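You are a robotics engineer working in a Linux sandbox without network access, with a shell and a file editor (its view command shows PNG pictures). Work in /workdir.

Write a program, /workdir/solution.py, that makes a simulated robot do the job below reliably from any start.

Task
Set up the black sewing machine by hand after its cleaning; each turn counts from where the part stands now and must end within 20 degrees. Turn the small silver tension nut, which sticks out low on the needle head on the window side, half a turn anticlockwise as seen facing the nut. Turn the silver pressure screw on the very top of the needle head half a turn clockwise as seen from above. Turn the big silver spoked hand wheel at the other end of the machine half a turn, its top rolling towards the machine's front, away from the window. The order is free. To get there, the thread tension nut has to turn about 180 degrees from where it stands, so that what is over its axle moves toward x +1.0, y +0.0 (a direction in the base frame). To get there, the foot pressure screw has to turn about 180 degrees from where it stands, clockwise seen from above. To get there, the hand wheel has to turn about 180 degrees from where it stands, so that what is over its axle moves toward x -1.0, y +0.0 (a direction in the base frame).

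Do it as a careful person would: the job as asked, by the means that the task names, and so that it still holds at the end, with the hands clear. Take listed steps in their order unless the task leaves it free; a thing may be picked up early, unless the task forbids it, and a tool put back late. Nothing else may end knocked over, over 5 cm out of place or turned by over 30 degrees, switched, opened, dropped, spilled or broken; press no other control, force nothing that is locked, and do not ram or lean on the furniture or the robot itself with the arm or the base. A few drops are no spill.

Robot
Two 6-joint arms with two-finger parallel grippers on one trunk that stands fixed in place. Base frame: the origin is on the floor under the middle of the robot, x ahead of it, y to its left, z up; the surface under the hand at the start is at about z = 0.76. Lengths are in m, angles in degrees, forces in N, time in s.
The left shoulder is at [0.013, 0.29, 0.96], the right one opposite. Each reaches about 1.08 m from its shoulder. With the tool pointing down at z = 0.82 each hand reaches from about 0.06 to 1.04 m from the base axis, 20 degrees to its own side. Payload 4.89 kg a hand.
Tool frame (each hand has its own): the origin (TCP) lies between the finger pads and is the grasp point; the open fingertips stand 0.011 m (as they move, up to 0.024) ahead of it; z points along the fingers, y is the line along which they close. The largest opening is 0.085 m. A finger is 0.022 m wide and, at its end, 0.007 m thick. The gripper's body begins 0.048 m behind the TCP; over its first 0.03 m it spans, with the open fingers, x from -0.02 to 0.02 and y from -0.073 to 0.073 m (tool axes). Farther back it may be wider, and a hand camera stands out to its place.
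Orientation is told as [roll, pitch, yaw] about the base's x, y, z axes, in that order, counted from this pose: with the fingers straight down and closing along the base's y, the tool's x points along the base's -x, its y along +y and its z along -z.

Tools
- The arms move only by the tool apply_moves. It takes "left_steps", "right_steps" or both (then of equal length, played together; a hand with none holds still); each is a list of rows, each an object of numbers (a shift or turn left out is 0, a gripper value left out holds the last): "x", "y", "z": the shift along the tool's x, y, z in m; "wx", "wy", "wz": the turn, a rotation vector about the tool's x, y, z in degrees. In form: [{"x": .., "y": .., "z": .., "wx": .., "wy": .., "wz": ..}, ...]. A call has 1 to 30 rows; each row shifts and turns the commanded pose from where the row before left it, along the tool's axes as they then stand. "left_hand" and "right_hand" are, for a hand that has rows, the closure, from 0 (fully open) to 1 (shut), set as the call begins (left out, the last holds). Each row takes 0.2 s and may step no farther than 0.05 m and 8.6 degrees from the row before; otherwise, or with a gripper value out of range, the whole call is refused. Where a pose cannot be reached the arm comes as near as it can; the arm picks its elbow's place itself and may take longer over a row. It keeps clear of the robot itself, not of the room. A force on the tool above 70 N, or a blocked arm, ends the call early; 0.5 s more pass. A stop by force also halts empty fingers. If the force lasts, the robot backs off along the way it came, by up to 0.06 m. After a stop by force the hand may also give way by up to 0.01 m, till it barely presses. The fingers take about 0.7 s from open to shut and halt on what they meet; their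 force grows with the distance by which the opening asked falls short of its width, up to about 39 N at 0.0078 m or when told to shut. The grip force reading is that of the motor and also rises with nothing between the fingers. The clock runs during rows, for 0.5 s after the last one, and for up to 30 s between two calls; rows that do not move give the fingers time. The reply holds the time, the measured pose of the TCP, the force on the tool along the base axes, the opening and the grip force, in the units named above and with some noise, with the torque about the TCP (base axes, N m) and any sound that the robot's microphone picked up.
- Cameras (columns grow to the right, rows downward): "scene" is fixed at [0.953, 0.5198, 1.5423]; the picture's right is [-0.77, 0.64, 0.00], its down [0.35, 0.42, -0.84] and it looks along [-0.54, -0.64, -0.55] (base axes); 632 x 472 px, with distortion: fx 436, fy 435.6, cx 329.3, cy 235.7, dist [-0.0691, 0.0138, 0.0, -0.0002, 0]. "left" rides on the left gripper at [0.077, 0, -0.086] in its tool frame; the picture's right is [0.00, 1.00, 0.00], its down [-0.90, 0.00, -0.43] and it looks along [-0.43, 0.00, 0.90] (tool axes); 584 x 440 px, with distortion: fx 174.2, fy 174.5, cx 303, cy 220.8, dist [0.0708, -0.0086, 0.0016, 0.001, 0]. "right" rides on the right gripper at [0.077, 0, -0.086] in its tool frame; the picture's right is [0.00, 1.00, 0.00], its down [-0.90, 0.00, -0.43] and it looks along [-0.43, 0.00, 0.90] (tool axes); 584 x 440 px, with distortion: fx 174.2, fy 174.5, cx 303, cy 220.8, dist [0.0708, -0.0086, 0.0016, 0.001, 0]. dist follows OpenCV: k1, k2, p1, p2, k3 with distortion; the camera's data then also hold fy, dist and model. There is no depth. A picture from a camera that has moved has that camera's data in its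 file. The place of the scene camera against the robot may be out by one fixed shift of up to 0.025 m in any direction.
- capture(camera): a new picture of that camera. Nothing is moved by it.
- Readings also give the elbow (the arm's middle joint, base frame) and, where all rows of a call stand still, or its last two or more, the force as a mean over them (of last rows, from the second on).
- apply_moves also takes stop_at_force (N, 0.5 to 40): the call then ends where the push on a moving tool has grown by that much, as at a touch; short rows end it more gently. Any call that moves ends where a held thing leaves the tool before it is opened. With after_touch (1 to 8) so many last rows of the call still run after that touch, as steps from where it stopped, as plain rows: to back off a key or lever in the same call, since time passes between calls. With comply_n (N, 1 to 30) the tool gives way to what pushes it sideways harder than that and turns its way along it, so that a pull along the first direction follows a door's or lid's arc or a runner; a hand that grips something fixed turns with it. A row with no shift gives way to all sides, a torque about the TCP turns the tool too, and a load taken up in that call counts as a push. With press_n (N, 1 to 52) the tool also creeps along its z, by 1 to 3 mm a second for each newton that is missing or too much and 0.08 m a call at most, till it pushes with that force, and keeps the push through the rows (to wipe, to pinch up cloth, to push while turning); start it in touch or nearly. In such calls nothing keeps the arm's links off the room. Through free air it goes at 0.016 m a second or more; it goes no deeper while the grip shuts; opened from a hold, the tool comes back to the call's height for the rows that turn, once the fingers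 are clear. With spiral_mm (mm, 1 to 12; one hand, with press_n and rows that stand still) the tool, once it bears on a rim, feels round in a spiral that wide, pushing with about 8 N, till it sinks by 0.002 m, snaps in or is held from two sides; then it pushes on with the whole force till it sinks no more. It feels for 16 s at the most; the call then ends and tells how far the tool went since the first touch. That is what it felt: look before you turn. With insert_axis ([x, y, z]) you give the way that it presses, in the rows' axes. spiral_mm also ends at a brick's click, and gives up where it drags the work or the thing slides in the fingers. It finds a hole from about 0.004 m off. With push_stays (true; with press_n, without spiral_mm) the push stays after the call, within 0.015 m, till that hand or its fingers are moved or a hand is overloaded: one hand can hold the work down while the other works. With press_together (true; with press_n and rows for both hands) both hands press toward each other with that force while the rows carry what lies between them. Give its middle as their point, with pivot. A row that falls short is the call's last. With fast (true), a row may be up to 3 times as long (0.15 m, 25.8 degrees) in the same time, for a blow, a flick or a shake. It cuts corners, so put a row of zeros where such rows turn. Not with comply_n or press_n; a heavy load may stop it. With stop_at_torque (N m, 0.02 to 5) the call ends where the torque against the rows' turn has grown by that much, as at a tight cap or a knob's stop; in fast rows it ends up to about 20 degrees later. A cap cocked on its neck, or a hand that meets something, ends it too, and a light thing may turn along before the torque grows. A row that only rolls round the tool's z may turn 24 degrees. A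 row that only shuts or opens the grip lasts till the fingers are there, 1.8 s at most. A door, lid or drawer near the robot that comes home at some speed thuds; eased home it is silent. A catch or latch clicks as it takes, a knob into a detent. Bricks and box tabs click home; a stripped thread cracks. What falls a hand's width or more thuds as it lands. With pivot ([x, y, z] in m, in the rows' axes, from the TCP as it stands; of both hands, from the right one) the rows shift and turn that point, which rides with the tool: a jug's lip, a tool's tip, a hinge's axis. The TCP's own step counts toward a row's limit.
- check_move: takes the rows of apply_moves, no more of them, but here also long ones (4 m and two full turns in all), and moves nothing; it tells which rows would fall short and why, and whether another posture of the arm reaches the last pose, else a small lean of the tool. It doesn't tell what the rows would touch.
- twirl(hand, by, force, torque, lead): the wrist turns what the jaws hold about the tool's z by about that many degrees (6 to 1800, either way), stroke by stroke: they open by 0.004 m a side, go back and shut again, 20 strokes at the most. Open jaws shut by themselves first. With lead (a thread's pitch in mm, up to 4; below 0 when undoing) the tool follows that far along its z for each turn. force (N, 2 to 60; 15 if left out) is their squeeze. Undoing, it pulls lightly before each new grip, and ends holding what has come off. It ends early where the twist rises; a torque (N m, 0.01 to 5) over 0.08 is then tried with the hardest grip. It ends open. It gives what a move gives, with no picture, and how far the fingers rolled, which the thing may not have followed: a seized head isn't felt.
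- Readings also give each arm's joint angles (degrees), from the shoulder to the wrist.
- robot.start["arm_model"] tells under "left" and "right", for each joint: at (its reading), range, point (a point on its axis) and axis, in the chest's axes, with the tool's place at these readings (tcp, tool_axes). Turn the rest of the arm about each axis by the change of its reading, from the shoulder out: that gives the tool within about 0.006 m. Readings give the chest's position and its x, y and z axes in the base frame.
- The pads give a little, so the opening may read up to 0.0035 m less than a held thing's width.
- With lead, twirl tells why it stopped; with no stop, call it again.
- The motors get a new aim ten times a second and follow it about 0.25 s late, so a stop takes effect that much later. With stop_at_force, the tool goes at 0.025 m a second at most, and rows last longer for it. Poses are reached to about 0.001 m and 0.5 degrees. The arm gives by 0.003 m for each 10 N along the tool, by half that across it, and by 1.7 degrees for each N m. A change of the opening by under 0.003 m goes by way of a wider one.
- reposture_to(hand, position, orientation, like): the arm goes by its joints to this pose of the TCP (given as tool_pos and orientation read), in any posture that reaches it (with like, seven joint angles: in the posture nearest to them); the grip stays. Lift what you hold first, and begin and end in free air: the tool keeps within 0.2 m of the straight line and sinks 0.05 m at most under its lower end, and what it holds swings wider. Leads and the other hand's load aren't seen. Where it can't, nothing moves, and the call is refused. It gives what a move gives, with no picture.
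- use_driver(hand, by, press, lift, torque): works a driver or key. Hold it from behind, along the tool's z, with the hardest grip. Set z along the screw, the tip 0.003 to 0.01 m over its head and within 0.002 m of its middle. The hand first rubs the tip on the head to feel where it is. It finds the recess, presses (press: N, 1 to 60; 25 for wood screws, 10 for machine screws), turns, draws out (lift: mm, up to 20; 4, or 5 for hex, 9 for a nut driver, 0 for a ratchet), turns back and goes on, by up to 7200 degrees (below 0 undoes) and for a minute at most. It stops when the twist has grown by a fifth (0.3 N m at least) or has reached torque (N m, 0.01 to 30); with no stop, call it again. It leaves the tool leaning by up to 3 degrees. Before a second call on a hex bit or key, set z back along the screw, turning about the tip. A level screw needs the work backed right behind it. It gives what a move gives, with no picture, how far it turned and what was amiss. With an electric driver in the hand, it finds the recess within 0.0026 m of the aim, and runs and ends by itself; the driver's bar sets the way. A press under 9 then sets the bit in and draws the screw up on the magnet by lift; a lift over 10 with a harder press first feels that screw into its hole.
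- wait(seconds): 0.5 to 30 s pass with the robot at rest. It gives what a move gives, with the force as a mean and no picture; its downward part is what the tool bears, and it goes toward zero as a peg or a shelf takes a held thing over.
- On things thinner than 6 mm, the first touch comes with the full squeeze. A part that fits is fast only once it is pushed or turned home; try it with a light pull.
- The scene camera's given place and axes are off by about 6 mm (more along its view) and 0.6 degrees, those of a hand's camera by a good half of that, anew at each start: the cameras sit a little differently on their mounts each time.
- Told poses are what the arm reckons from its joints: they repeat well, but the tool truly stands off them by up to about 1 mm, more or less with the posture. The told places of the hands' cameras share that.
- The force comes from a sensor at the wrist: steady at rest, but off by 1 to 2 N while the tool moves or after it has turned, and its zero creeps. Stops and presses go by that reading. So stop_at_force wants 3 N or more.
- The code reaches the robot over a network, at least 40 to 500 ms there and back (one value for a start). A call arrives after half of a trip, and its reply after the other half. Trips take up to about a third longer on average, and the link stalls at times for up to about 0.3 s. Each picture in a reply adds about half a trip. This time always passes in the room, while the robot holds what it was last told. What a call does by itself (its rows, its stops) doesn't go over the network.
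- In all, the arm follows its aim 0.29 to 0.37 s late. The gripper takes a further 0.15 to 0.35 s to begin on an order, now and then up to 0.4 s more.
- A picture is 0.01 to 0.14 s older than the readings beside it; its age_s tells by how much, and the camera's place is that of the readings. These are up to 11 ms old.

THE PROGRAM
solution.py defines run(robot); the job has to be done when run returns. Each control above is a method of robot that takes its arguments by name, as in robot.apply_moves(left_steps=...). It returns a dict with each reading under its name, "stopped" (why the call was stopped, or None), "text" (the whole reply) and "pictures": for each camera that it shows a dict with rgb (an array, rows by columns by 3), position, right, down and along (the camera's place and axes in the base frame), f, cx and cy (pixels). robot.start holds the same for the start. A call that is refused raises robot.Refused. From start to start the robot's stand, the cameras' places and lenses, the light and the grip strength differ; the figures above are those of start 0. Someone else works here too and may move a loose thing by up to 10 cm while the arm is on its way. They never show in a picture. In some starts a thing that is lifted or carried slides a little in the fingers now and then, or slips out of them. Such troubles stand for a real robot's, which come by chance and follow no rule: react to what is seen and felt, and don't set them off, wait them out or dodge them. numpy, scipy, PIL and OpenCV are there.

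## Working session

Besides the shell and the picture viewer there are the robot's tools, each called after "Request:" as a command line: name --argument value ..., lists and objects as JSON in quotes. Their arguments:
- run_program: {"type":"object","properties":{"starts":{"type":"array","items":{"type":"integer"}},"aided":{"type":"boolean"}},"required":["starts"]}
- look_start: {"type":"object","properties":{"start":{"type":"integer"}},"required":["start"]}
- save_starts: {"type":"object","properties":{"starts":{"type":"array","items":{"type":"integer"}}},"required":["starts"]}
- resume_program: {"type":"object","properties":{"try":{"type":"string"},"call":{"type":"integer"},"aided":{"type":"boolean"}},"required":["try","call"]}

Start 0 reads:
t: 0.0
left_tool_pos: [0.3466, 0.1742, 1.2937]
left_orientation: [0.0, 0.0, 0.0]
left_force: [0.0, 0.0, 0.0]
left_wrist_torque: [0.0, 0.0, 0.0]
left_grip_width: 0.0853
left_grip_force: 0.1
left_joint angles: [19.8, -14.1, 0.0, 79.4, 65.3, 90.0, 19.8]
left_elbow: [-0.04, 0.4481, 1.372]
right_tool_pos: [0.4272, -0.2051, 1.264]
right_orientation: [-0.2, 0.2, 0.1]
right_force: [0.0, 0.0, 0.0]
right_wrist_torque: [0.0, 0.0, 0.0]
right_grip_width: 0.0853
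right_grip_force: 0.1
right_joint angles: [12.1, -8.9, 0.0, 80.1, 70.9, 90.1, 12.0]
right_elbow: [-0.0062, -0.4271, 1.38]
chest position: [0.0001, 0.0, 0.96]
chest axes: [[1.0, 0.0, 0.0], [0.0, 1.0, 0.0], [0.0, 0.0, 1.0]]
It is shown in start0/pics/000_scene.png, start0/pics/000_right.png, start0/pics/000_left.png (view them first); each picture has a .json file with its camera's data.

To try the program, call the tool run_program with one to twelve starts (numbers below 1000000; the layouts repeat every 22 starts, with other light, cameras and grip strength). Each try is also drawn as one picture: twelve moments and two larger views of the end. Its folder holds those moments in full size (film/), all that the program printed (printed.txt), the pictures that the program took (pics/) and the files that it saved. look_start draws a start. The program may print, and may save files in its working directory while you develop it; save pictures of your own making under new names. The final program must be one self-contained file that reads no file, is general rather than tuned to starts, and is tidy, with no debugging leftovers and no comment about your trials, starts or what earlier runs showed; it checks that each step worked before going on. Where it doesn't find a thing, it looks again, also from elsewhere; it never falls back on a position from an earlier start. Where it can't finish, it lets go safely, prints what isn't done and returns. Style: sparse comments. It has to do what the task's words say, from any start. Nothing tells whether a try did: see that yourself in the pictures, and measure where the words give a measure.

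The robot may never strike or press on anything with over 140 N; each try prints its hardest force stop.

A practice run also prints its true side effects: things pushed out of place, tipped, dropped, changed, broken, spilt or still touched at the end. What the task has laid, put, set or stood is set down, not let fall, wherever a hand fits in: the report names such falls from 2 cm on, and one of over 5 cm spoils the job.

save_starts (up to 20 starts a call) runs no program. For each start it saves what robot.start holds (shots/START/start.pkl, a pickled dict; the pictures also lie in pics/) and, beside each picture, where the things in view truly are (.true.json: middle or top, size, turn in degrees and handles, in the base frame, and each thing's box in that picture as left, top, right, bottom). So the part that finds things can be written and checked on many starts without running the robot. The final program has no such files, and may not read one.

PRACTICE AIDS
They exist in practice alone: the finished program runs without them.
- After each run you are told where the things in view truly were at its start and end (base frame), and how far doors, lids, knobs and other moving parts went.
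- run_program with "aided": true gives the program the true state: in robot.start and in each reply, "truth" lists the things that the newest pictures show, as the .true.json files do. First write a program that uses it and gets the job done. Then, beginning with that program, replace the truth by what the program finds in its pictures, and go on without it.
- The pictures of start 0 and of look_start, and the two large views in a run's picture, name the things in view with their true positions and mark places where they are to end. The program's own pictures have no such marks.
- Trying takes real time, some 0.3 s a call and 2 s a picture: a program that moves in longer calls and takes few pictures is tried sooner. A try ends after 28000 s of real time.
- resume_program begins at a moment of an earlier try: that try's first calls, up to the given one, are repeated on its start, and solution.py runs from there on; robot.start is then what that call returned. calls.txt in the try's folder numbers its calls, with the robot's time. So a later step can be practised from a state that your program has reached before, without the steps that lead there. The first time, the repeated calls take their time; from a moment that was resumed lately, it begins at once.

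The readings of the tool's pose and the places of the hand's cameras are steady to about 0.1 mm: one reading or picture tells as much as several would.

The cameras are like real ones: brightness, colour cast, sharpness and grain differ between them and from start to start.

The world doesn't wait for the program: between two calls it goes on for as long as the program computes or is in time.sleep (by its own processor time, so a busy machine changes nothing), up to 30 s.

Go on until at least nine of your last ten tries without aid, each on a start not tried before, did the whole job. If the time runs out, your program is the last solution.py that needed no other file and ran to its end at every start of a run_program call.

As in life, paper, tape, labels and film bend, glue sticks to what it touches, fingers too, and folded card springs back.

```bash
cd /workdir; ls -laR . | head -50; cat start0/pics/*.json; nproc; python3 -V
```

```text
.:
total 16
drwxr-xr-x  4 agent agent 4096 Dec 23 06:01 .
drwxr-xr-x 22 root  root  4096 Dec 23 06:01 ..
drwxr-xr-x  2 agent agent 4096 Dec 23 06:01 pics
drwxr-xr-x  3 agent agent 4096 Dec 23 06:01 start0

./pics:
total 8
drwxr-xr-x 2 agent agent 4096 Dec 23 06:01 .
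drwxr-xr-x 4 agent agent 4096 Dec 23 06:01 ..

./start0:
total 12
drwxr-xr-x 3 agent agent 4096 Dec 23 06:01 .
drwxr-xr-x 4 agent agent 4096 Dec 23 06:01 ..
drwxr-xr-x 2 agent agent 4096 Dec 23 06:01 pics

./start0/pics:
total 1068
drwxr-xr-x 2 agent agent   4096 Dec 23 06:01 .
drwxr-xr-x 3 agent agent   4096 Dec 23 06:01 ..
-rw-r--r-- 1 agent agent    273 Jan  1  1970 000_left.json
-rw-r--r-- 1 agent agent 296810 Jan  1  1970 000_left.png
-rw-r--r-- 1 agent agent    274 Jan  1  1970 000_right.json
-rw-r--r-- 1 agent agent 352183 Jan  1  1970 000_right.png
-rw-r--r-- 1 agent agent    272 Jan  1  1970 000_scene.json
-rw-r--r-- 1 agent agent 420371 Jan  1  1970 000_scene.png
{"position": [0.2697, 0.1741, 1.3803], "right": [0.0002, 1.0, -0.0012], "down": [0.9024, 0.0003, 0.4307], "along": [0.4307, -0.0011, -0.9024], "f": 174.2, "cx": 303.0, "cy": 220.8, "fy": 174.5, "dist": [0.0708, -0.0086, 0.0016, 0.001, 0], "model": "radial", "age_s": 0.024}{"position": [0.3519, -0.2048, 1.3505], "right": [-0.0015, 1.0, -0.0041], "down": [0.9041, 0.0031, 0.4273], "along": [0.4274, -0.003, -0.9041], "f": 174.2, "cx": 303.0, "cy": 220.8, "fy": 174.5, "dist": [0.0708, -0.0086, 0.0016, 0.001, 0], "model": "radial", "age_s": 0.049}{"position": [0.953, 0.5198, 1.5423], "right": [-0.7681, 0.6404, 0.0], "down": [0.3519, 0.4221, -0.8355], "along": [-0.535, -0.6417, -0.5496], "f": 436.0, "cx": 329.3, "cy": 235.7, "fy": 435.6, "dist": [-0.0691, 0.0138, 0.0, -0.0002, 0], "model": "radial", "age_s": 0.099}2
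Python 3.13.15
```

View /workdir/start0/pics/000_scene.png

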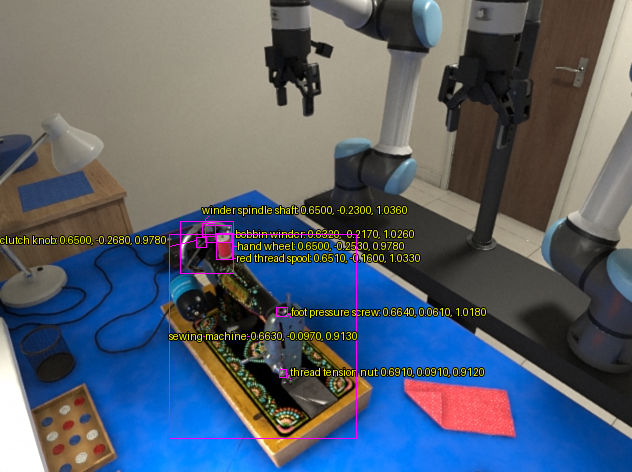

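View /workdir/start0/pics/000_right.png

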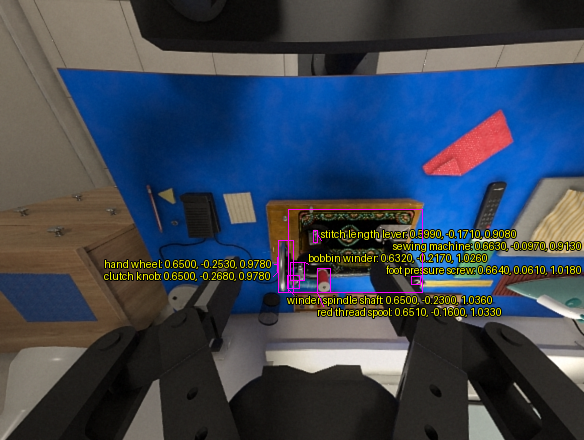

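View /workdir/start0/pics/000_left.png

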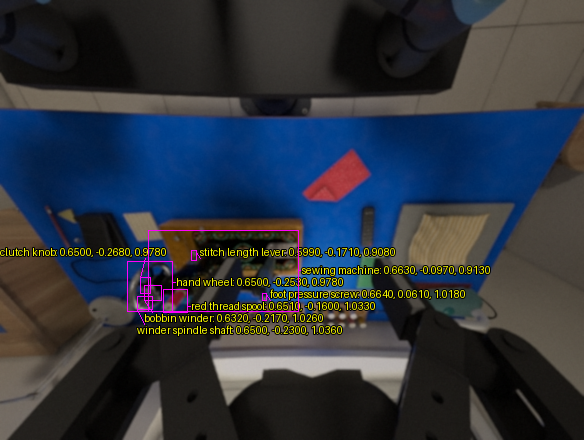

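Request:
save_starts --starts '[0,1,2,3,4,5,6,7,8,9,10,11,12,13,14,15,16,17,18,19]'

```text
shots/0: start.pkl, pics/000_scene.true.json, pics/000_right.true.json, pics/000_left.true.json
shots/1: start.pkl, pics/000_scene.true.json, pics/000_right.true.json, pics/000_left.true.json
shots/2: start.pkl, pics/000_scene.true.json, pics/000_right.true.json, pics/000_left.true.json
shots/3: start.pkl, pics/000_scene.true.json, pics/000_right.true.json, pics/000_left.true.json
shots/4: start.pkl, pics/000_scene.true.json, pics/000_right.true.json, pics/000_left.true.json
shots/5: start.pkl, pics/000_scene.true.json, pics/000_right.true.json, pics/000_left.true.json
shots/6: start.pkl, pics/000_scene.true.json, pics/000_right.true.json, pics/000_left.true.json
shots/7: start.pkl, pics/000_scene.true.json, pics/000_right.true.json, pics/000_left.true.json
shots/8: start.pkl, pics/000_scene.true.json, pics/000_right.true.json, pics/000_left.true.json
shots/9: start.pkl, pics/000_scene.true.json, pics/000_right.true.json, pics/000_left.true.json
shots/10: start.pkl, pics/000_scene.true.json, pics/000_right.true.json, pics/000_left.true.json
shots/11: start.pkl, pics/000_scene.true.json, pics/000_right.true.json, pics/000_left.true.json
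shots/12: start.pkl, pics/000_scene.true.json, pics/000_right.true.json, pics/000_left.true.json
shots/13: start.pkl, pics/000_scene.true.json, pics/000_right.true.json, pics/000_left.true.json
shots/14: start.pkl, pics/000_scene.true.json, pics/000_right.true.json, pics/000_left.true.json
shots/15: start.pkl, pics/000_scene.true.json, pics/000_right.true.json, pics/000_left.true.json
shots/16: start.pkl, pics/000_scene.true.json, pics/000_right.true.json, pics/000_left.true.json
shots/17: start.pkl, pics/000_scene.true.json, pics/000_right.true.json, pics/000_left.true.json
shots/18: start.pkl, pics/000_scene.true.json, pics/000_right.true.json, pics/000_left.true.json
shots/19: start.pkl, pics/000_scene.true.json, pics/000_right.true.json, pics/000_left.true.json
```

Request:
look_start --start 1

```text
t: 0.0
left_tool_pos: [0.434, 0.1917, 1.2651]
left_orientation: [0.0, 0.0, 0.0]
left_force: [0.0, 0.0, 0.0]
left_wrist_torque: [0.0, 0.0, 0.0]
left_grip_width: 0.0852
left_grip_force: 0.1
left_joint angles: [13.6, -7.4, 0.0, 78.7, 71.3, 90.0, 13.6]
left_elbow: [0.0061, 0.426, 1.3811]
right_tool_pos: [0.3433, -0.1802, 1.3438]
right_orientation: [0.0, 0.0, 0.0]
right_force: [0.0, 0.0, 0.0]
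right_wrist_torque: [0.0, 0.0, 0.0]
right_grip_width: 0.0852
right_grip_force: 0.1
right_joint angles: [19.1, -11.5, 0.0, 69.3, 57.7, 90.0, 19.1]
right_elbow: [-0.0229, -0.4409, 1.376]
chest position: [-0.0001, -0.0001, 0.9599]
chest axes: [[1.0, -0.0002, 0.0], [0.0002, 1.0, 0.0], [0.0, 0.0, 1.0]]
pictures: runs/002_start1/pics/000_scene.png, runs/002_start1/pics/000_right.png, runs/002_start1/pics/000_left.png
```

```bash
cd /workdir; ls shots/0 shots/0/pics; cat shots/0/pics/000_scene.true.json; echo; python3 -c "
import pickle
d=pickle.load(open('shots/0/start.pkl','rb'))
for k,v in d.items():
    if k=='pictures':
        for c,p in v.items(): print(c,{a:(b.shape if a=='rgb' else b) for a,b in p.items()})
    else: print(k,repr(v))
"
```

```text
shots/0:
pics
start.pkl

shots/0/pics:
000_left.json
000_left.png
000_left.true.json
000_right.json
000_right.png
000_right.true.json
000_scene.json
000_scene.png
000_scene.true.json
{"time_s": 0.0, "things": [{"name": "thread tension nut", "centre": [0.691, 0.091, 0.912], "handles": [[0.691, 0.091, 0.912]], "moves": "turns", "axis": [0.0, 1.0, 0.0], "pivot": [0.691, 0.088, 0.912], "now": 0.0, "shut_open": [0.0, 240.0], "box": [279, 369, 286, 377]}, {"name": "foot pressure screw", "centre": [0.664, 0.061, 1.018], "handles": [[0.664, 0.061, 1.022]], "moves": "turns", "axis": [0.0, 0.0, -1.0], "pivot": [0.664, 0.061, 1.011], "now": 0.0, "shut_open": [0.0, 240.0], "box": [276, 307, 287, 316]}, {"name": "hand wheel", "centre": [0.65, -0.253, 0.978], "handles": [[0.65, -0.257, 1.035]], "moves": "turns", "axis": [0.0, -1.0, 0.0], "pivot": [0.65, -0.257, 0.978], "now": 0.0, "shut_open": [0.0, 360.0], "box": [180, 221, 233, 273]}, {"name": "bobbin winder", "centre": [0.632, -0.217, 1.026], "handles": [[0.613, -0.213, 1.035]], "moves":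 "slides", "axis": [0.0, -1.0, 0.0], "now": -0.0, "shut_open": [0.0, 0.006], "box": [205, 225, 231, 242]}, {"name": "winder spindle shaft", "centre": [0.65, -0.23, 1.036], "moves": "turns", "axis": [0.0, 0.0, 1.0], "pivot": [0.65, -0.23, 1.035], "now": 0.0, "shut_open": [0.0, 360.0], "box": [202, 223, 215, 236]}, {"name": "red thread spool", "centre": [0.651, -0.16, 1.033], "size": [0.027, 0.027, 0.044], "yaw": -90.0, "tilt": 0, "foot_top_z": [1.011, 1.055], "box": [216, 233, 232, 259]}, {"name": "clutch knob", "centre": [0.65, -0.268, 0.978], "handles": [[0.65, -0.268, 0.978]], "moves": "turns", "axis": [0.0, -1.0, 0.0], "pivot": [0.65, -0.257, 0.978], "now": 0.0, "shut_open": [0.0, 70.0], "box": [196, 237, 206, 247]}, {"name": "stitch length lever", "centre": [0.599, -0.171, 0.908], "handles": [[0.594, -0.171, 0.908]], "moves": "slides", "axis": [0.0, 0.0, 1.0], "now": 0.027, "shut_open": [0.0, 0.041]}, {"name": "sewing machine", "centre": [0.663, -0.097, 0.913], "moves": "turns", "axis": [0.0, 1.0, 0.0], "pivot": [0.743, -0.05, 0.825], "now": -0.0, "shut_open": [0.0, 48.0], "box": [169, 234, 356, 438]}]}
stopped None
text 't: 0.0\nleft_tool_pos: [0.3466, 0.1742, 1.2937]\nleft_orientation: [0.0, 0.0, 0.0]\nleft_force: [0.0, 0.0, 0.0]\nleft_wrist_torque: [0.0, 0.0, 0.0]\nleft_grip_width: 0.0853\nleft_grip_force: 0.1\nleft_joint angles: [19.8, -14.1, 0.0, 79.4, 65.3, 90.0, 19.8]\nleft_elbow: [-0.04, 0.4481, 1.372]\nright_tool_pos: [0.4272, -0.2051, 1.264]\nright_orientation: [-0.2, 0.2, 0.1]\nright_force: [0.0, 0.0, 0.0]\nright_wrist_torque: [0.0, 0.0, 0.0]\nright_grip_width: 0.0853\nright_grip_force: 0.1\nright_joint angles: [12.1, -8.9, 0.0, 80.1, 70.9, 90.1, 12.0]\nright_elbow: [-0.0062, -0.4271, 1.38]\nchest position: [0.0001, 0.0, 0.96]\nchest axes: [[1.0, 0.0, 0.0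], [0.0, 1.0, 0.0], [0.0, 0.0, 1.0]]'
t 0.0
left_tool_pos [0.3466, 0.1742, 1.2937]
left_orientation [0.0, 0.0, 0.0]
left_force [0.0, 0.0, 0.0]
left_wrist_torque [0.0, 0.0, 0.0]
left_grip_width 0.0853
left_grip_force 0.1
left_joint angles [19.8, -14.1, 0.0, 79.4, 65.3, 90.0, 19.8]
left_elbow [-0.04, 0.4481, 1.372]
right_tool_pos [0.4272, -0.2051, 1.264]
right_orientation [-0.2, 0.2, 0.1]
right_force [0.0, 0.0, 0.0]
right_wrist_torque [0.0, 0.0, 0.0]
right_grip_width 0.0853
right_grip_force 0.1
right_joint angles [12.1, -8.9, 0.0, 80.1, 70.9, 90.1, 12.0]
right_elbow [-0.0062, -0.4271, 1.38]
chest position [0.0001, 0.0, 0.96]
chest axes [[1.0, 0.0, 0.0], [0.0, 1.0, 0.0], [0.0, 0.0, 1.0]]
scene {'position': array([0.953 , 0.5198, 1.5423]), 'right': array([-0.7681,  0.6404,  0.    ]), 'down': array([ 0.3519,  0.4221, -0.8355]), 'along': array([-0.535 , -0.6417, -0.5496]), 'f': 436.0, 'cx': 329.3, 'cy': 235.7, 'fy': 435.6, 'dist': array([-0.0691,  0.0138,  0.    , -0.0002,  0.    ]), 'model': 'radial', 'age_s': 0.099, 'rgb': (472, 632, 3)}
right {'position': array([ 0.3519, -0.2048,  1.3505]), 'right': array([-0.0015,  1.    , -0.0041]), 'down': array([0.9041, 0.0031, 0.4273]), 'along': array([ 0.4274, -0.003 , -0.9041]), 'f': 174.2, 'cx': 303.0, 'cy': 220.8, 'fy': 174.5, 'dist': array([ 0.0708, -0.0086,  0.0016,  0.001 ,  0.    ]), 'model': 'radial', 'age_s': 0.049, 'rgb': (440, 584, 3)}
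left {'position': array([0.2697, 0.1741, 1.3803]), 'right': array([ 2.0e-04,  1.0e+00, -1.2e-03]), 'down': array([9.024e-01, 3.000e-04, 4.307e-01]), 'along': array([ 0.4307, -0.0011, -0.9024]), 'f': 174.2, 'cx': 303.0, 'cy': 220.8, 'fy': 174.5, 'dist': array([ 0.0708, -0.0086,  0.0016,  0.001 ,  0.    ]), 'model': 'radial', 'age_s': 0.024, 'rgb': (440, 584, 3)}
arm_model {'left': {'at': [19.82, -14.07, 0.0, 79.41, 65.35, 89.99, 19.81], 'range': [[-170.0, 170.0], [-95.0, 112.0], [0.0, 0.0], [2.0, 164.0], [-66.0, 273.0], [-170.0, 170.0], [-175.0, 175.0]], 'point': [[0.06, 0.42, 0.0], [0.0132, 0.2902, 0.0], [0.0132, 0.2902, 0.0], [-0.0396, 0.4485, 0.4122], [0.2956, 0.3277, 0.5758], [0.2525, 0.2082, 0.5758], [0.3466, 0.1743, 0.4758]], 'axis': [[0.0, 0.0, -1.0], [0.339, 0.9408, 0.0], [0.0, 0.0, 0.0], [0.339, 0.9408, 0.0], [-0.339, -0.9408, 0.0], [0.9408, -0.339, 0.0002], [-0.0001, 0.0002, 1.0]], 'slides': [False, False, False, False, False, False, False], 'tcp': [0.3466, 0.1742, 0.3338], 'tool_axes': [[-1.0, 0.0002, -0.0001], [0.0002, 1.0, -0.0002], [0.0001, -0.0002, -1.0]]}, 'right': {'at': [12.07, -8.92, 0.0, 80.08, 70.91, 90.15, 11.98], 'range': [[-170.0, 170.0], [-95.0, 112.0], [0.0, 0.0], [2.0, 164.0], [-66.0, 273.0], [-170.0, 170.0], [-175.0, 175.0]], 'point': [[0.06, -0.42, 0.0], [0.0312, -0.285, 0.0], [0.0312, -0.285, 0.0], [-0.0059, -0.4269, 0.4199], [0.3569, -0.3494, 0.5465], [0.3303, -0.2252, 0.5465], [0.4277, -0.2046, 0.446]], 'axis': [[0.0, 0.0, 1.0], [-0.209, 0.9779, 0.0], [0.0, 0.0, 0.0], [-0.209, 0.9779, 0.0], [0.209, -0.9779, 0.0], [-0.9779, -0.209, 0.0043], [-0.0037, -0.0034, -1.0]], 'slides': [False, False, False, False, False, False, False], 'tcp': [0.4272, -0.2051, 0.304], 'tool_axes': [[-1.0, -0.0015, 0.0037], [-0.0015, 1.0, -0.0034], [-0.0037, -0.0034,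 -1.0]]}}
```

Request:
save_starts --starts '[20,21,22,23,24,25,26,27,28,29,30,31,32,33,34,35,36,37,38,39]'

```text
shots/20: start.pkl, pics/000_scene.true.json, pics/000_right.true.json, pics/000_left.true.json
shots/21: start.pkl, pics/000_scene.true.json, pics/000_right.true.json, pics/000_left.true.json
shots/22: start.pkl, pics/000_scene.true.json, pics/000_right.true.json, pics/000_left.true.json
shots/23: start.pkl, pics/000_scene.true.json, pics/000_right.true.json, pics/000_left.true.json
shots/24: start.pkl, pics/000_scene.true.json, pics/000_right.true.json, pics/000_left.true.json
shots/25: start.pkl, pics/000_scene.true.json, pics/000_right.true.json, pics/000_left.true.json
shots/26: start.pkl, pics/000_scene.true.json, pics/000_right.true.json, pics/000_left.true.json
shots/27: start.pkl, pics/000_scene.true.json, pics/000_right.true.json, pics/000_left.true.json
shots/28: start.pkl, pics/000_scene.true.json, pics/000_right.true.json, pics/000_left.true.json
shots/29: start.pkl, pics/000_scene.true.json, pics/000_right.true.json, pics/000_left.true.json
shots/30: start.pkl, pics/000_scene.true.json, pics/000_right.true.json, pics/000_left.true.json
shots/31: start.pkl, pics/000_scene.true.json, pics/000_right.true.json, pics/000_left.true.json
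shots/32: start.pkl, pics/000_scene.true.json, pics/000_right.true.json, pics/000_left.true.json
shots/33: start.pkl, pics/000_scene.true.json, pics/000_right.true.json, pics/000_left.true.json
shots/34: start.pkl, pics/000_scene.true.json, pics/000_right.true.json, pics/000_left.true.json
shots/35: start.pkl, pics/000_scene.true.json, pics/000_right.true.json, pics/000_left.true.json
shots/36: start.pkl, pics/000_scene.true.json, pics/000_right.true.json, pics/000_left.true.json
shots/37: start.pkl, pics/000_scene.true.json, pics/000_right.true.json, pics/000_left.true.json
shots/38: start.pkl, pics/000_scene.true.json, pics/000_right.true.json, pics/000_left.true.json
shots/39: start.pkl, pics/000_scene.true.json, pics/000_right.true.json, pics/000_left.true.json
```

```bash
cd /workdir; cat > tab.py <<'E'
import json,pickle,numpy as np
for s in range(40):
    T={}
    for c in ('scene','left','right'):
        for t in json.load(open(f'shots/{s}/pics/000_{c}.true.json'))['things']: T[t['name']]=t
    d=pickle.load(open(f'shots/{s}/start.pkl','rb'))
    n=T.get('thread tension nut',{});p=T['foot pressure screw'];w=T['hand wheel']
    print(s,n.get('centre'),n.get('axis'),p['centre'],w['centre'],T['red thread spool']['centre'],np.round(d['pictures']['scene']['position'],2),round(d['pictures']['left']['f']),d['pictures']['left']['rgb'].shape,len(T))
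E
python3 tab.py
python3 -c "
from PIL import Image
for k in range(2):
    W=Image.new('RGB',(632*3,472*4))
    for i in range(12):
        W.paste(Image.open(f'shots/{k*12+i}/pics/000_scene.png'),(632*(i%3),472*(i//3)))
    W.save(f'pics/m{k}.png')
"
```

```text
0 [0.691, 0.091, 0.912] [0.0, 1.0, 0.0] [0.664, 0.061, 1.018] [0.65, -0.253, 0.978] [0.651, -0.16, 1.033] [0.95 0.52 1.54] 174 (440, 584, 3) 9Traceback (most recent call last):
  File "/workdir/tab.py", line 8, in <module>
    print(s,n.get('centre'),n.get('axis'),p['centre'],w['centre'],T['red thread spool']['centre'],np.round(d['pictures']['scene']['position'],2),round(d['pictures']['left']['f']),d['pictures']['left']['rgb'].shape,len(T))
                                                                  ~^^^^^^^^^^^^^^^^^^^^
KeyError: 'red thread spool'
```

View /workdir/pics/m0.png

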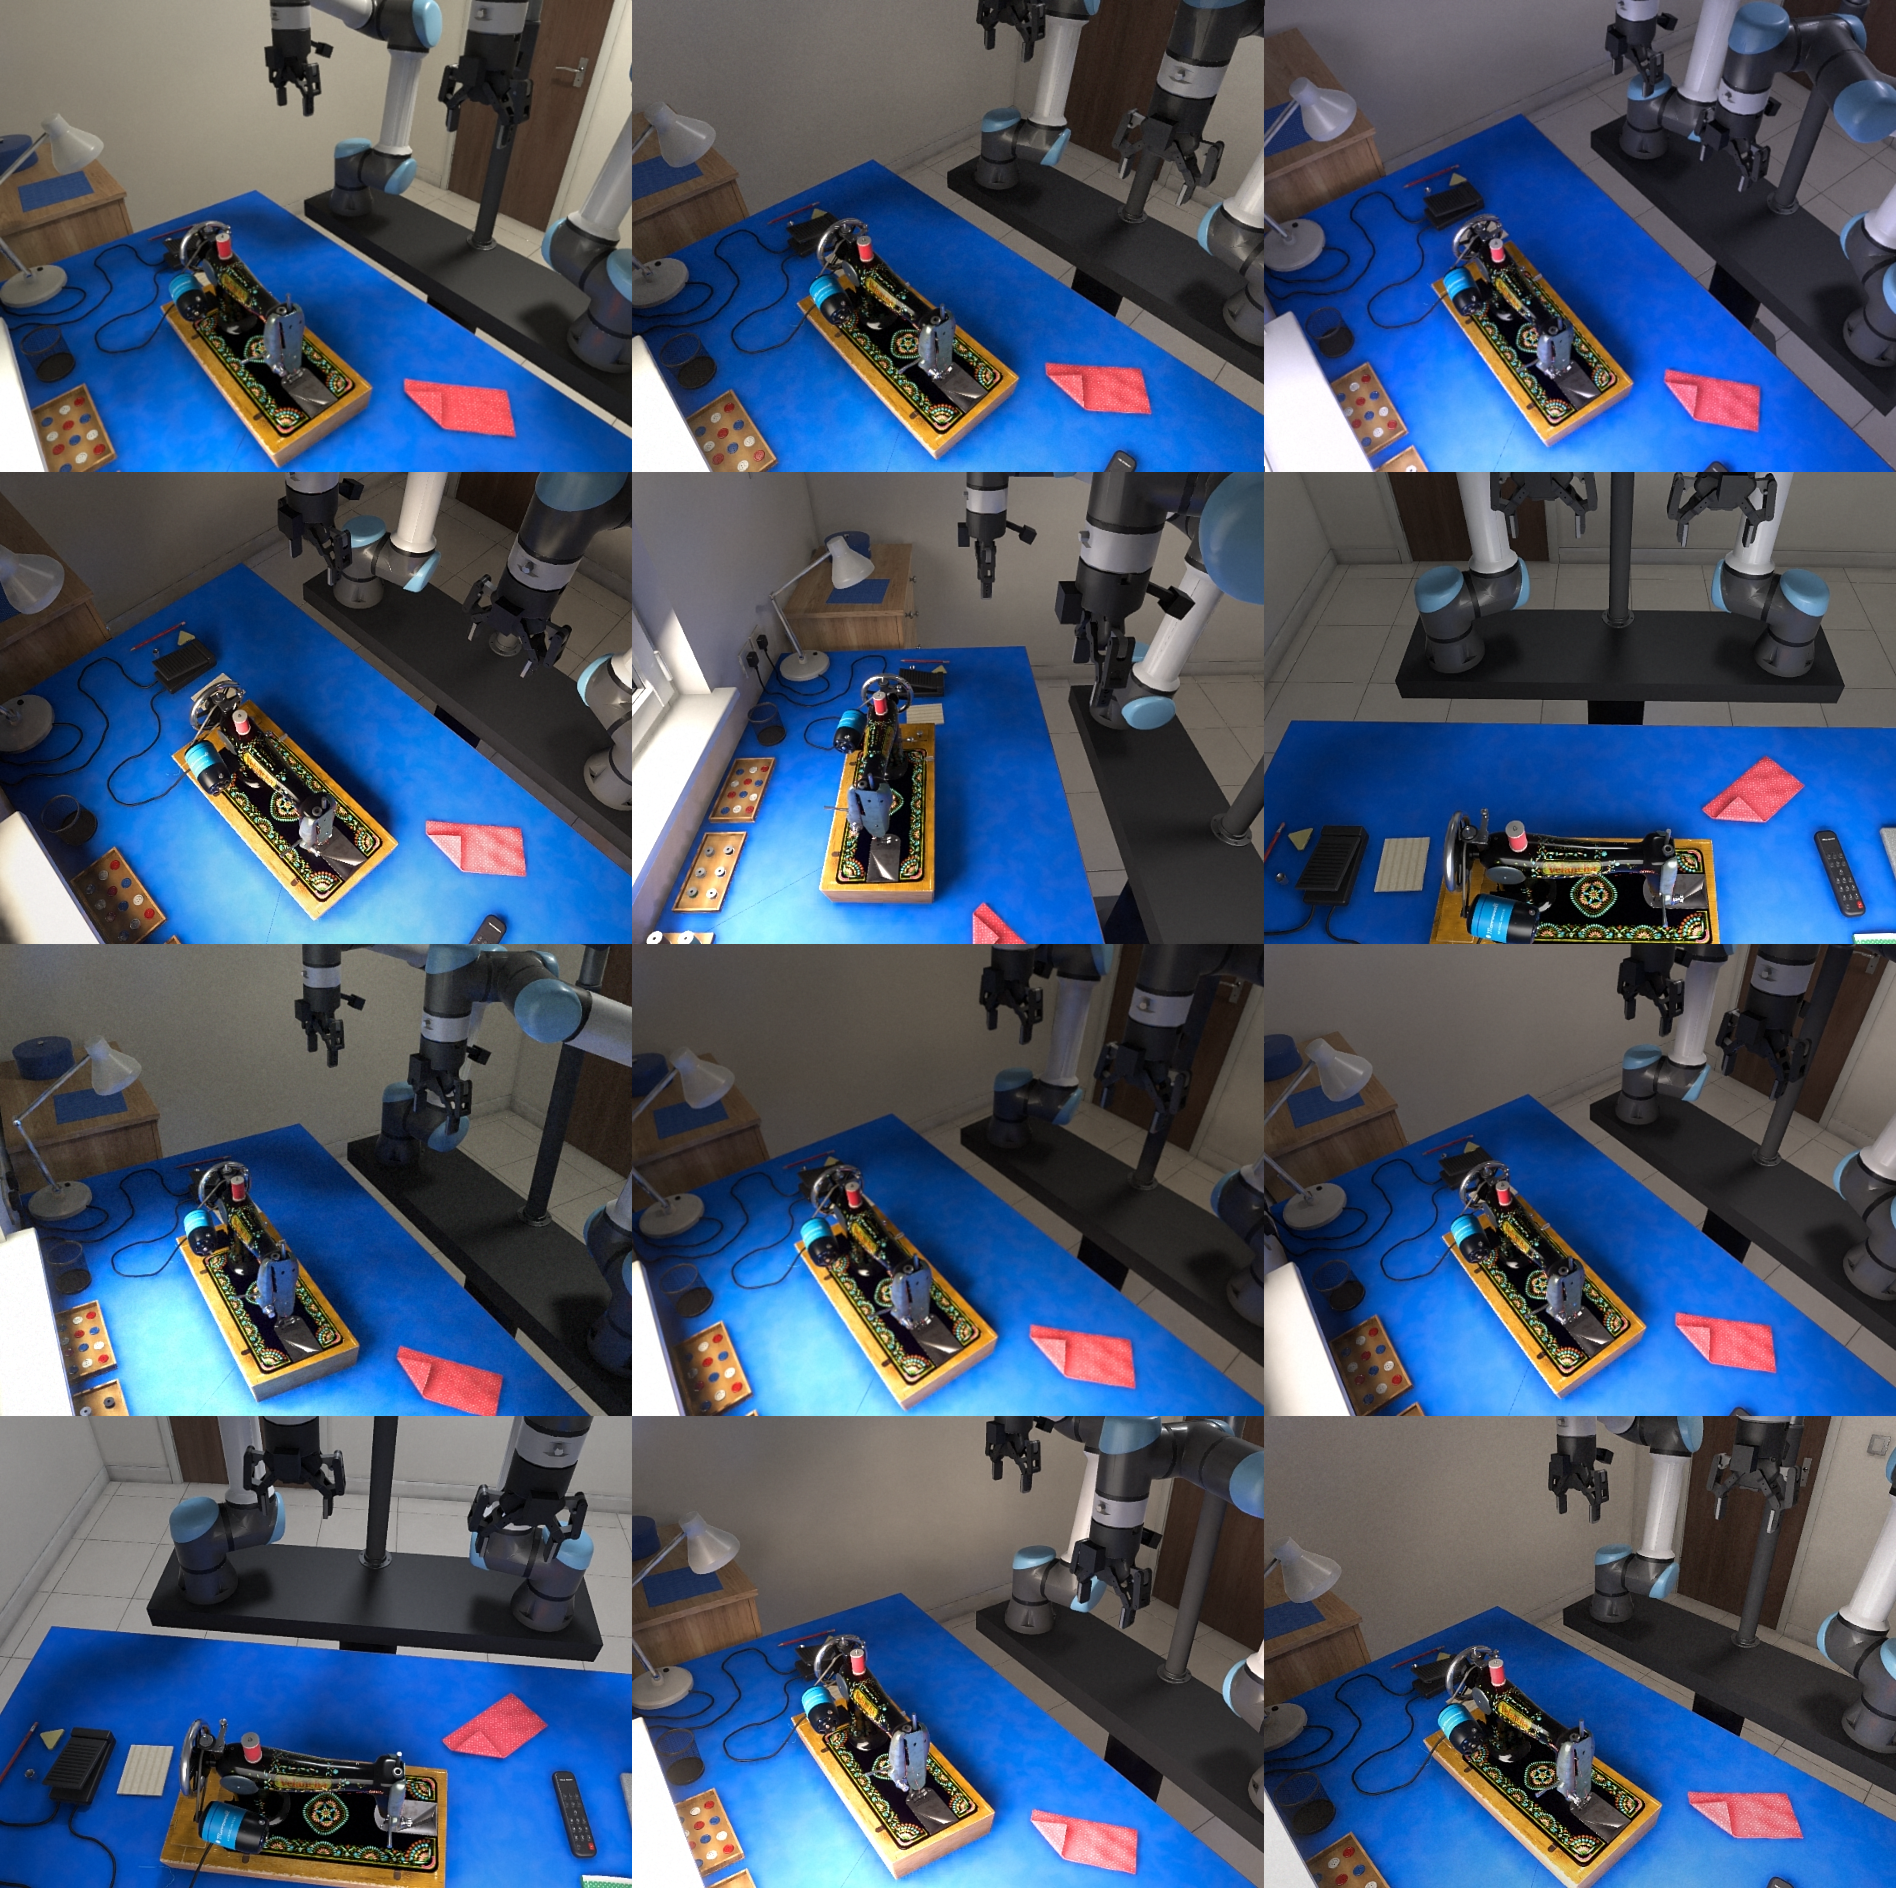

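```bash
cd /workdir; cat > tab.py <<'E'
import json,pickle,numpy as np
for s in range(40):
    T={}
    for c in ('scene','left','right'):
        for t in json.load(open(f'shots/{s}/pics/000_{c}.true.json'))['things']: T[t['name']]=t
    d=pickle.load(open(f'shots/{s}/start.pkl','rb'))
    n=T.get('thread tension nut',{});p=T['foot pressure screw'];w=T['hand wheel']
    print(s,n.get('centre'),w.get('axis'),p['centre'],w['centre'],[k for k in T if 'spool' in k],np.round(d['pictures']['scene']['position'],2),round(d['pictures']['left']['f']),round(d['pictures']['right']['f']),len(T), n.get('now'),p['now'],w['now'], d['left_tool_pos'][2], d['right_tool_pos'][2])
E
python3 tab.py; cat shots/1/pics/000_scene.true.json
```

```text
0 [0.691, 0.091, 0.912] [0.0, -1.0, 0.0] [0.664, 0.061, 1.018] [0.65, -0.253, 0.978] ['red thread spool'] [0.95 0.52 1.54] 174 174 9 0.0 0.0 0.0 1.2937 1.264
1 [0.741, 0.041, 0.912] [0.0, -1.0, 0.0] [0.714, 0.011, 1.018] [0.7, -0.303, 0.978] [] [1.   0.39 1.64] 174 174 4 0.0 0.0 0.0 1.2651 1.3438
2 None [0.0, -1.0, 0.0] [0.714, 0.061, 1.018] [0.7, -0.253, 0.978] ['red thread spool'] [1.02 0.57 2.03] 174 174 5 None 0.0 0.0 1.2878 1.299
3 [0.691, 0.091, 0.912] [0.0, -1.0, 0.0] [0.664, 0.061, 1.018] [0.65, -0.253, 0.978] ['red thread spool'] [0.86 0.29 1.8 ] 174 174 10 0.0 0.0 0.0 1.2656 1.2652
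4 [0.741, 0.041, 0.912] [0.0, -1.0, 0.0] [0.714, 0.011, 1.018] [0.7, -0.303, 0.978] ['red thread spool'] [0.57 0.55 1.67] 174 174 8 0.0 0.0 0.0 1.3308 1.2656
5 [0.741, 0.091, 0.912] [0.0, -1.0, 0.0] [0.714, 0.061, 1.018] [0.7, -0.253, 0.978] [] [ 1.09 -0.04  1.75] 174 174 4 0.0 0.0 0.0 1.3207 1.3341
6 [0.691, 0.091, 0.912] [0.0, -1.0, 0.0] [0.664, 0.061, 1.018] [0.65, -0.253, 0.978] ['red thread spool'] [0.97 0.83 1.77] 174 174 10 0.0 0.0 0.0 1.2641 1.2648
7 [0.741, 0.041, 0.912] [0.0, -1.0, 0.0] [0.714, 0.011, 1.018] [0.7, -0.303, 0.978] ['red thread spool'] [0.95 0.45 1.62] 174 174 5 0.0 0.0 0.0 1.2652 1.3075
8 [0.741, 0.091, 0.912] [0.0, -1.0, 0.0] [0.714, 0.061, 1.018] [0.7, -0.253, 0.978] ['red thread spool'] [0.95 0.44 1.68] 174 174 6 0.0 0.0 0.0 1.3047 1.3159
9 [0.691, 0.091, 0.912] [0.0, -1.0, 0.0] [0.664, 0.061, 1.018] [0.65, -0.253, 0.978] ['red thread spool'] [ 1.04 -0.01  1.76] 174 174 10 0.0 0.0 0.0 1.2649 1.2646
10 [0.741, 0.041, 0.912] [0.0, -1.0, 0.0] [0.714, 0.011, 1.018] [0.7, -0.303, 0.978] [] [1.1  0.74 1.76] 174 174 4 0.0 0.0 0.0 1.2657 1.3428
11 [0.741, 0.091, 0.912] [0.0, -1.0, 0.0] [0.714, 0.061, 1.018] [0.7, -0.253, 0.978] ['red thread spool'] [1.08 0.43 1.56] 174 174 8 0.0 0.0 0.0 1.3154 1.265
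12 [0.691, 0.091, 0.912] [0.0, -1.0, 0.0] [0.664, 0.061, 1.018] [0.65, -0.253, 0.978] ['red thread spool'] [0.47 0.62 1.62] 174 174 9 0.0 0.0 0.0 1.3195 1.2651
13 [0.741, 0.041, 0.912] [0.0, -1.0, 0.0] [0.714, 0.011, 1.018] [0.7, -0.303, 0.978] [] [0.54 0.54 1.69] 174 174 3 0.0 0.0 0.0 1.2991 1.327
14 [0.741, 0.091, 0.912] [0.0, -1.0, 0.0] [0.714, 0.061, 1.018] [0.7, -0.253, 0.978] [] [1.   0.5  1.57] 174 174 4 0.0 0.0 0.0 1.315 1.317
15 [0.691, 0.091, 0.912] [0.0, -1.0, 0.0] [0.664, 0.061, 1.018] [0.65, -0.253, 0.978] ['red thread spool'] [ 1.02 -0.02  1.77] 174 174 9 0.0 0.0 0.0 1.2646 1.2646
16 None [0.0, -1.0, 0.0] [0.714, 0.011, 1.018] [0.7, -0.303, 0.978] ['red thread spool'] [1.03 0.21 1.74] 174 174 7 None 0.0 0.0 1.2653 1.265
17 [0.741, 0.091, 0.912] [0.0, -1.0, 0.0] [0.714, 0.061, 1.018] [0.7, -0.253, 0.978] ['red thread spool'] [1.02 0.46 1.6 ] 174 174 6 0.0 0.0 0.0 1.2922 1.2649
18 [0.741, 0.041, 0.912] [0.0, -1.0, 0.0] [0.714, 0.011, 1.018] [0.7, -0.303, 0.978] [] [0.92 0.49 1.6 ] 174 174 3 0.0 0.0 0.0 1.2652 1.3301
19 None [0.0, -1.0, 0.0] [0.714, 0.061, 1.018] [0.7, -0.253, 0.978] ['red thread spool'] [1.02 0.3  1.73] 174 174 6 None 0.0 0.0 1.2646 1.3142
20 [0.741, 0.091, 0.912] [0.0, -1.0, 0.0] [0.714, 0.061, 1.018] [0.7, -0.253, 0.978] [] [1.1  0.3  1.64] 174 174 3 0.0 0.0 0.0 1.3351 1.3392
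21 [0.741, 0.091, 0.912] [0.0, -1.0, 0.0] [0.714, 0.061, 1.018] [0.7, -0.253, 0.978] ['red thread spool'] [1.03 0.29 1.72] 174 174 8 0.0 0.0 0.0 1.2965 1.264
22 [0.691, 0.091, 0.912] [0.0, -1.0, 0.0] [0.664, 0.061, 1.018] [0.65, -0.253, 0.978] ['red thread spool'] [0.86 0.53 1.61] 174 174 9 0.0 0.0 0.0 1.3378 1.2649
23 [0.741, 0.041, 0.912] [0.0, -1.0, 0.0] [0.714, 0.011, 1.018] [0.7, -0.303, 0.978] [] [0.34 0.61 1.54] 174 174 3 0.0 0.0 0.0 1.3125 1.3473
24 [0.741, 0.091, 0.912] [0.0, -1.0, 0.0] [0.714, 0.061, 1.018] [0.7, -0.253, 0.978] ['red thread spool'] [1.06 0.   1.78] 174 174 9 0.0 0.0 0.0 1.2648 1.2645
25 [0.691, 0.091, 0.912] [0.0, -1.0, 0.0] [0.664, 0.061, 1.018] [0.65, -0.253, 0.978] ['red thread spool'] [1.02 0.42 1.58] 174 174 7 0.0 0.0 0.0 1.265 1.2967
26 [0.741, 0.041, 0.912] [0.0, -1.0, 0.0] [0.714, 0.011, 1.018] [0.7, -0.303, 0.978] [] [ 1.04 -0.12  1.78] 174 174 3 0.0 0.0 0.0 1.3172 1.3262
27 [0.741, 0.091, 0.912] [0.0, -1.0, 0.0] [0.714, 0.061, 1.018] [0.7, -0.253, 0.978] ['red thread spool'] [ 1.08 -0.17  1.73] 174 174 6 0.0 0.0 0.0 1.3205 1.2899
28 [0.691, 0.091, 0.912] [0.0, -1.0, 0.0] [0.664, 0.061, 1.018] [0.65, -0.253, 0.978] ['red thread spool'] [0.98 0.74 1.88] 174 174 7 0.0 0.0 0.0 1.2652 1.3405
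29 [0.741, 0.041, 0.912] [0.0, -1.0, 0.0] [0.714, 0.011, 1.018] [0.7, -0.303, 0.978] [] [ 1.03 -0.12  1.79] 174 174 3 0.0 0.0 0.0 1.3025 1.3378
30 [0.741, 0.091, 0.912] [0.0, -1.0, 0.0] [0.714, 0.061, 1.018] [0.7, -0.253, 0.978] ['red thread spool'] [0.93 0.27 1.8 ] 174 174 8 0.0 0.0 0.0 1.3395 1.2642
31 [0.691, 0.091, 0.912] [0.0, -1.0, 0.0] [0.664, 0.061, 1.018] [0.65, -0.253, 0.978] ['red thread spool'] [ 1.05 -0.06  1.74] 174 174 6 0.0 0.0 0.0 1.331 1.3413
32 [0.741, 0.041, 0.912] [0.0, -1.0, 0.0] [0.714, 0.011, 1.018] [0.7, -0.303, 0.978] [] [ 1.02 -0.24  1.78] 174 174 3 0.0 0.0 0.0 1.3281 1.3212
33 [0.741, 0.091, 0.912] [0.0, -1.0, 0.0] [0.714, 0.061, 1.018] [0.7, -0.253, 0.978] ['red thread spool'] [ 1.09 -0.17  1.73] 174 174 7 0.0 0.0 0.0 1.2646 1.3049
34 [0.691, 0.091, 0.912] [0.0, -1.0, 0.0] [0.664, 0.061, 1.018] [0.65, -0.253, 0.978] ['red thread spool'] [1.04 0.12 1.74] 174 174 9 0.0 0.0 0.0 1.2655 1.2652
35 [0.741, 0.041, 0.912] [0.0, -1.0, 0.0] [0.714, 0.011, 1.018] [0.7, -0.303, 0.978] ['red thread spool'] [1.07 0.72 1.82] 174 174 5 0.0 0.0 0.0 1.2649 1.3074
36 [0.741, 0.091, 0.912] [0.0, -1.0, 0.0] [0.714, 0.061, 1.018] [0.7, -0.253, 0.978] [] [1.06 0.46 1.54] 174 174 3 0.0 0.0 0.0 1.2645 1.3315
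37 [0.691, 0.091, 0.912] [0.0, -1.0, 0.0] [0.664, 0.061, 1.018] [0.65, -0.253, 0.978] ['red thread spool'] [ 1.01 -0.15  1.77] 174 174 8 0.0 0.0 0.0 1.3421 1.2641
38 None [0.0, -1.0, 0.0] [0.714, 0.011, 1.018] [0.7, -0.303, 0.978] ['red thread spool'] [1.   0.42 2.1 ] 174 174 4 None 0.0 0.0 1.3391 1.3018
39 [0.741, 0.091, 0.912] [0.0, -1.0, 0.0] [0.714, 0.061, 1.018] [0.7, -0.253, 0.978] ['red thread spool'] [1.1  0.79 1.77] 174 174 5 0.0 0.0 0.0 1.2649 1.3271
{"time_s": 0.0, "things": [{"name": "thread tension nut", "centre": [0.741, 0.041, 0.912], "handles": [[0.741, 0.041, 0.912]], "moves": "turns", "axis": [0.0, 1.0, 0.0], "pivot": [0.741, 0.038, 0.912], "now": 0.0, "shut_open": [0.0, 240.0], "box": [302, 372, 309, 379]}, {"name": "foot pressure screw", "centre": [0.714, 0.011, 1.018], "handles": [[0.714, 0.011, 1.022]], "moves": "turns", "axis": [0.0, 0.0, -1.0], "pivot": [0.714, 0.011, 1.011], "now": 0.0, "shut_open": [0.0, 240.0], "box": [298, 316, 309, 326]}, {"name": "hand wheel", "centre": [0.7, -0.303, 0.978], "handles": [[0.7, -0.307, 1.035]], "moves": "turns", "axis": [0.0, -1.0, 0.0], "pivot": [0.7, -0.307, 0.978], "now": 0.0, "shut_open": [0.0, 360.0], "box": [185, 218, 236, 270]}, {"name": "needle bar", "centre": [0.697, 0.01, 0.955], "moves": "slides", "axis": [0.0, 0.0, -1.0], "now": 0.0, "shut_open": [-0.001, 0.028], "box": [308, 304, 313, 320]}]}
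```

```bash
cd /workdir; cat > lib0.py <<'E'
import numpy as np, pickle, time
from scipy.spatial.transform import Rotation as Rot
R0=np.diag([-1.,1,-1])
def unit(v):
    v=np.asarray(v,float); return v/np.linalg.norm(v)
def frame(z,x):
    z=unit(z); x=unit(np.asarray(x,float)-z*np.dot(x,z)); return np.column_stack([x,np.cross(z,x),z])
def rot(axis,deg): return Rot.from_rotvec(unit(axis)*np.radians(deg)).as_matrix()
def euler(R): return [float(v) for v in Rot.from_matrix(R@R0).as_euler('xyz',degrees=True)]
class Bot:
    def __init__(s,robot):
        s.r=robot; s.last=robot.start; s.shots=[]
    def pose(s,h):
        return np.array(s.last[h+'_tool_pos']), Rot.from_euler('xyz',s.last[h+'_orientation'],degrees=True).as_matrix()@R0
    def rows(s,p,R,poses):
        out=[]
        for q,Q in poses:
            d=R.T@(q-p); w=np.degrees(Rot.from_matrix(R.T@Q).as_rotvec())
            out.append(dict(zip(('x','y','z','wx','wy','wz'),map(float,[*d,*w])))); p,R=q,Q
        return out
    def line(s,p,R,q,Q,step=0.04,ang=8):
        w=Rot.from_matrix(Q@R.T).as_rotvec()
        n=int(max(1,np.ceil(np.linalg.norm(q-p)/step),np.ceil(np.degrees(np.linalg.norm(w))/ang)))
        return [(p+(q-p)*k/n,Rot.from_rotvec(w*k/n).as_matrix()@R) for k in range(1,n+1)]
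    def play(s,h,poses,grip=None,**kw):
        p,R=s.pose(h); rows=s.rows(p,R,poses)
        if grip is not None: kw[h+'_hand']=grip
        for i in range(0,len(rows),30):
            s.last=s.r.apply_moves(**{h+'_steps':rows[i:i+30]},**kw)
            if s.last['stopped']: print('STOP',s.last['text']); break
        return s.last
    def go(s,h,q,Q=None,step=0.04,ang=8,**kw):
        p,R=s.pose(h); Q=R if Q is None else Q; q=np.array(q,float)
        s.play(h,s.line(p,R,q,Q,step,ang),**kw)
        p,R=s.pose(h)
        print(h,'go',np.round(q,4),'err mm',np.round((p-q)*1e3,1),'deg',round(np.degrees(Rot.from_matrix(R.T@Q).magnitude()),2),s.last[h+'_joint angles'],'F',s.last[h+'_force'],'t',s.last['t'],list(s.last.get('pictures',{})))
        return s.last
    def snap(s,c,tag=''):
        r=s.r.capture(camera=c); p=dict(r['pictures'][c]); p['tag']=tag; p['cam']=c
        if c!='scene': p['tool']=s.pose(c)
        s.shots.append(p); return p
    def save(s): pickle.dump(s.shots,open('shots.pkl','wb'))
def truth(robot):
    T={}
    tr=robot.start['truth']
    return tr
E
cat lib0.py > solution.py; cat >> solution.py <<'E'
def run(robot):
    b=Bot(robot)
    print(robot.start['truth'])
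    print([a for a in dir(robot) if not a.startswith('_')])
    S=np.array([0.664,0.061,1.018]); N=np.array([0.691,0.091,0.912]); W=np.array([0.65,-0.257,0.978])
    r=b.go('left',S+[0,0,0.2],R0)
    print(r['text'])
    r=robot.capture(camera='left'); print(r.keys(), r['text'])
    b.snap('left','top')
    b.go('left',S+[0,0,0.06],R0); b.snap('left','screw')
    b.go('left',S+[0,0,0.04],rot([0,0,1],-90)@R0); b.snap('left','screw')
    b.go('left',S+[0,0.12,0.06],rot([1,0,0],-45)@rot([0,0,1],-90)@R0); b.snap('left','screw')
    b.go('left',N+[0,0.12,0.05],rot([1,0,0],-75)@rot([0,0,1],-90)@R0); b.snap('left','nut')
    b.go('left',N+[0,0.05,0.02],rot([1,0,0],-75)@rot([0,0,1],-90)@R0); b.snap('left','nut')
    b.go('left',N+[0,0.05,0.02],rot([1,0,0],-75)@R0); b.snap('left','nut')
    b.snap('scene')
    b.go('right',W+[0,0,0.2],R0); b.snap('right','wheel')
    b.go('right',W+[0,0,0.11],R0); b.snap('right','wheel')
    b.go('right',W+[0,-0.08,0.12],rot([1,0,0],40)@R0); b.snap('right','wheel')
    b.go('right',W+[0,-0.09,0.03],rot([1,0,0],75)@R0); b.snap('right','wheel')
    b.snap('scene')
    b.save()
E
```

```text
(no output)
```

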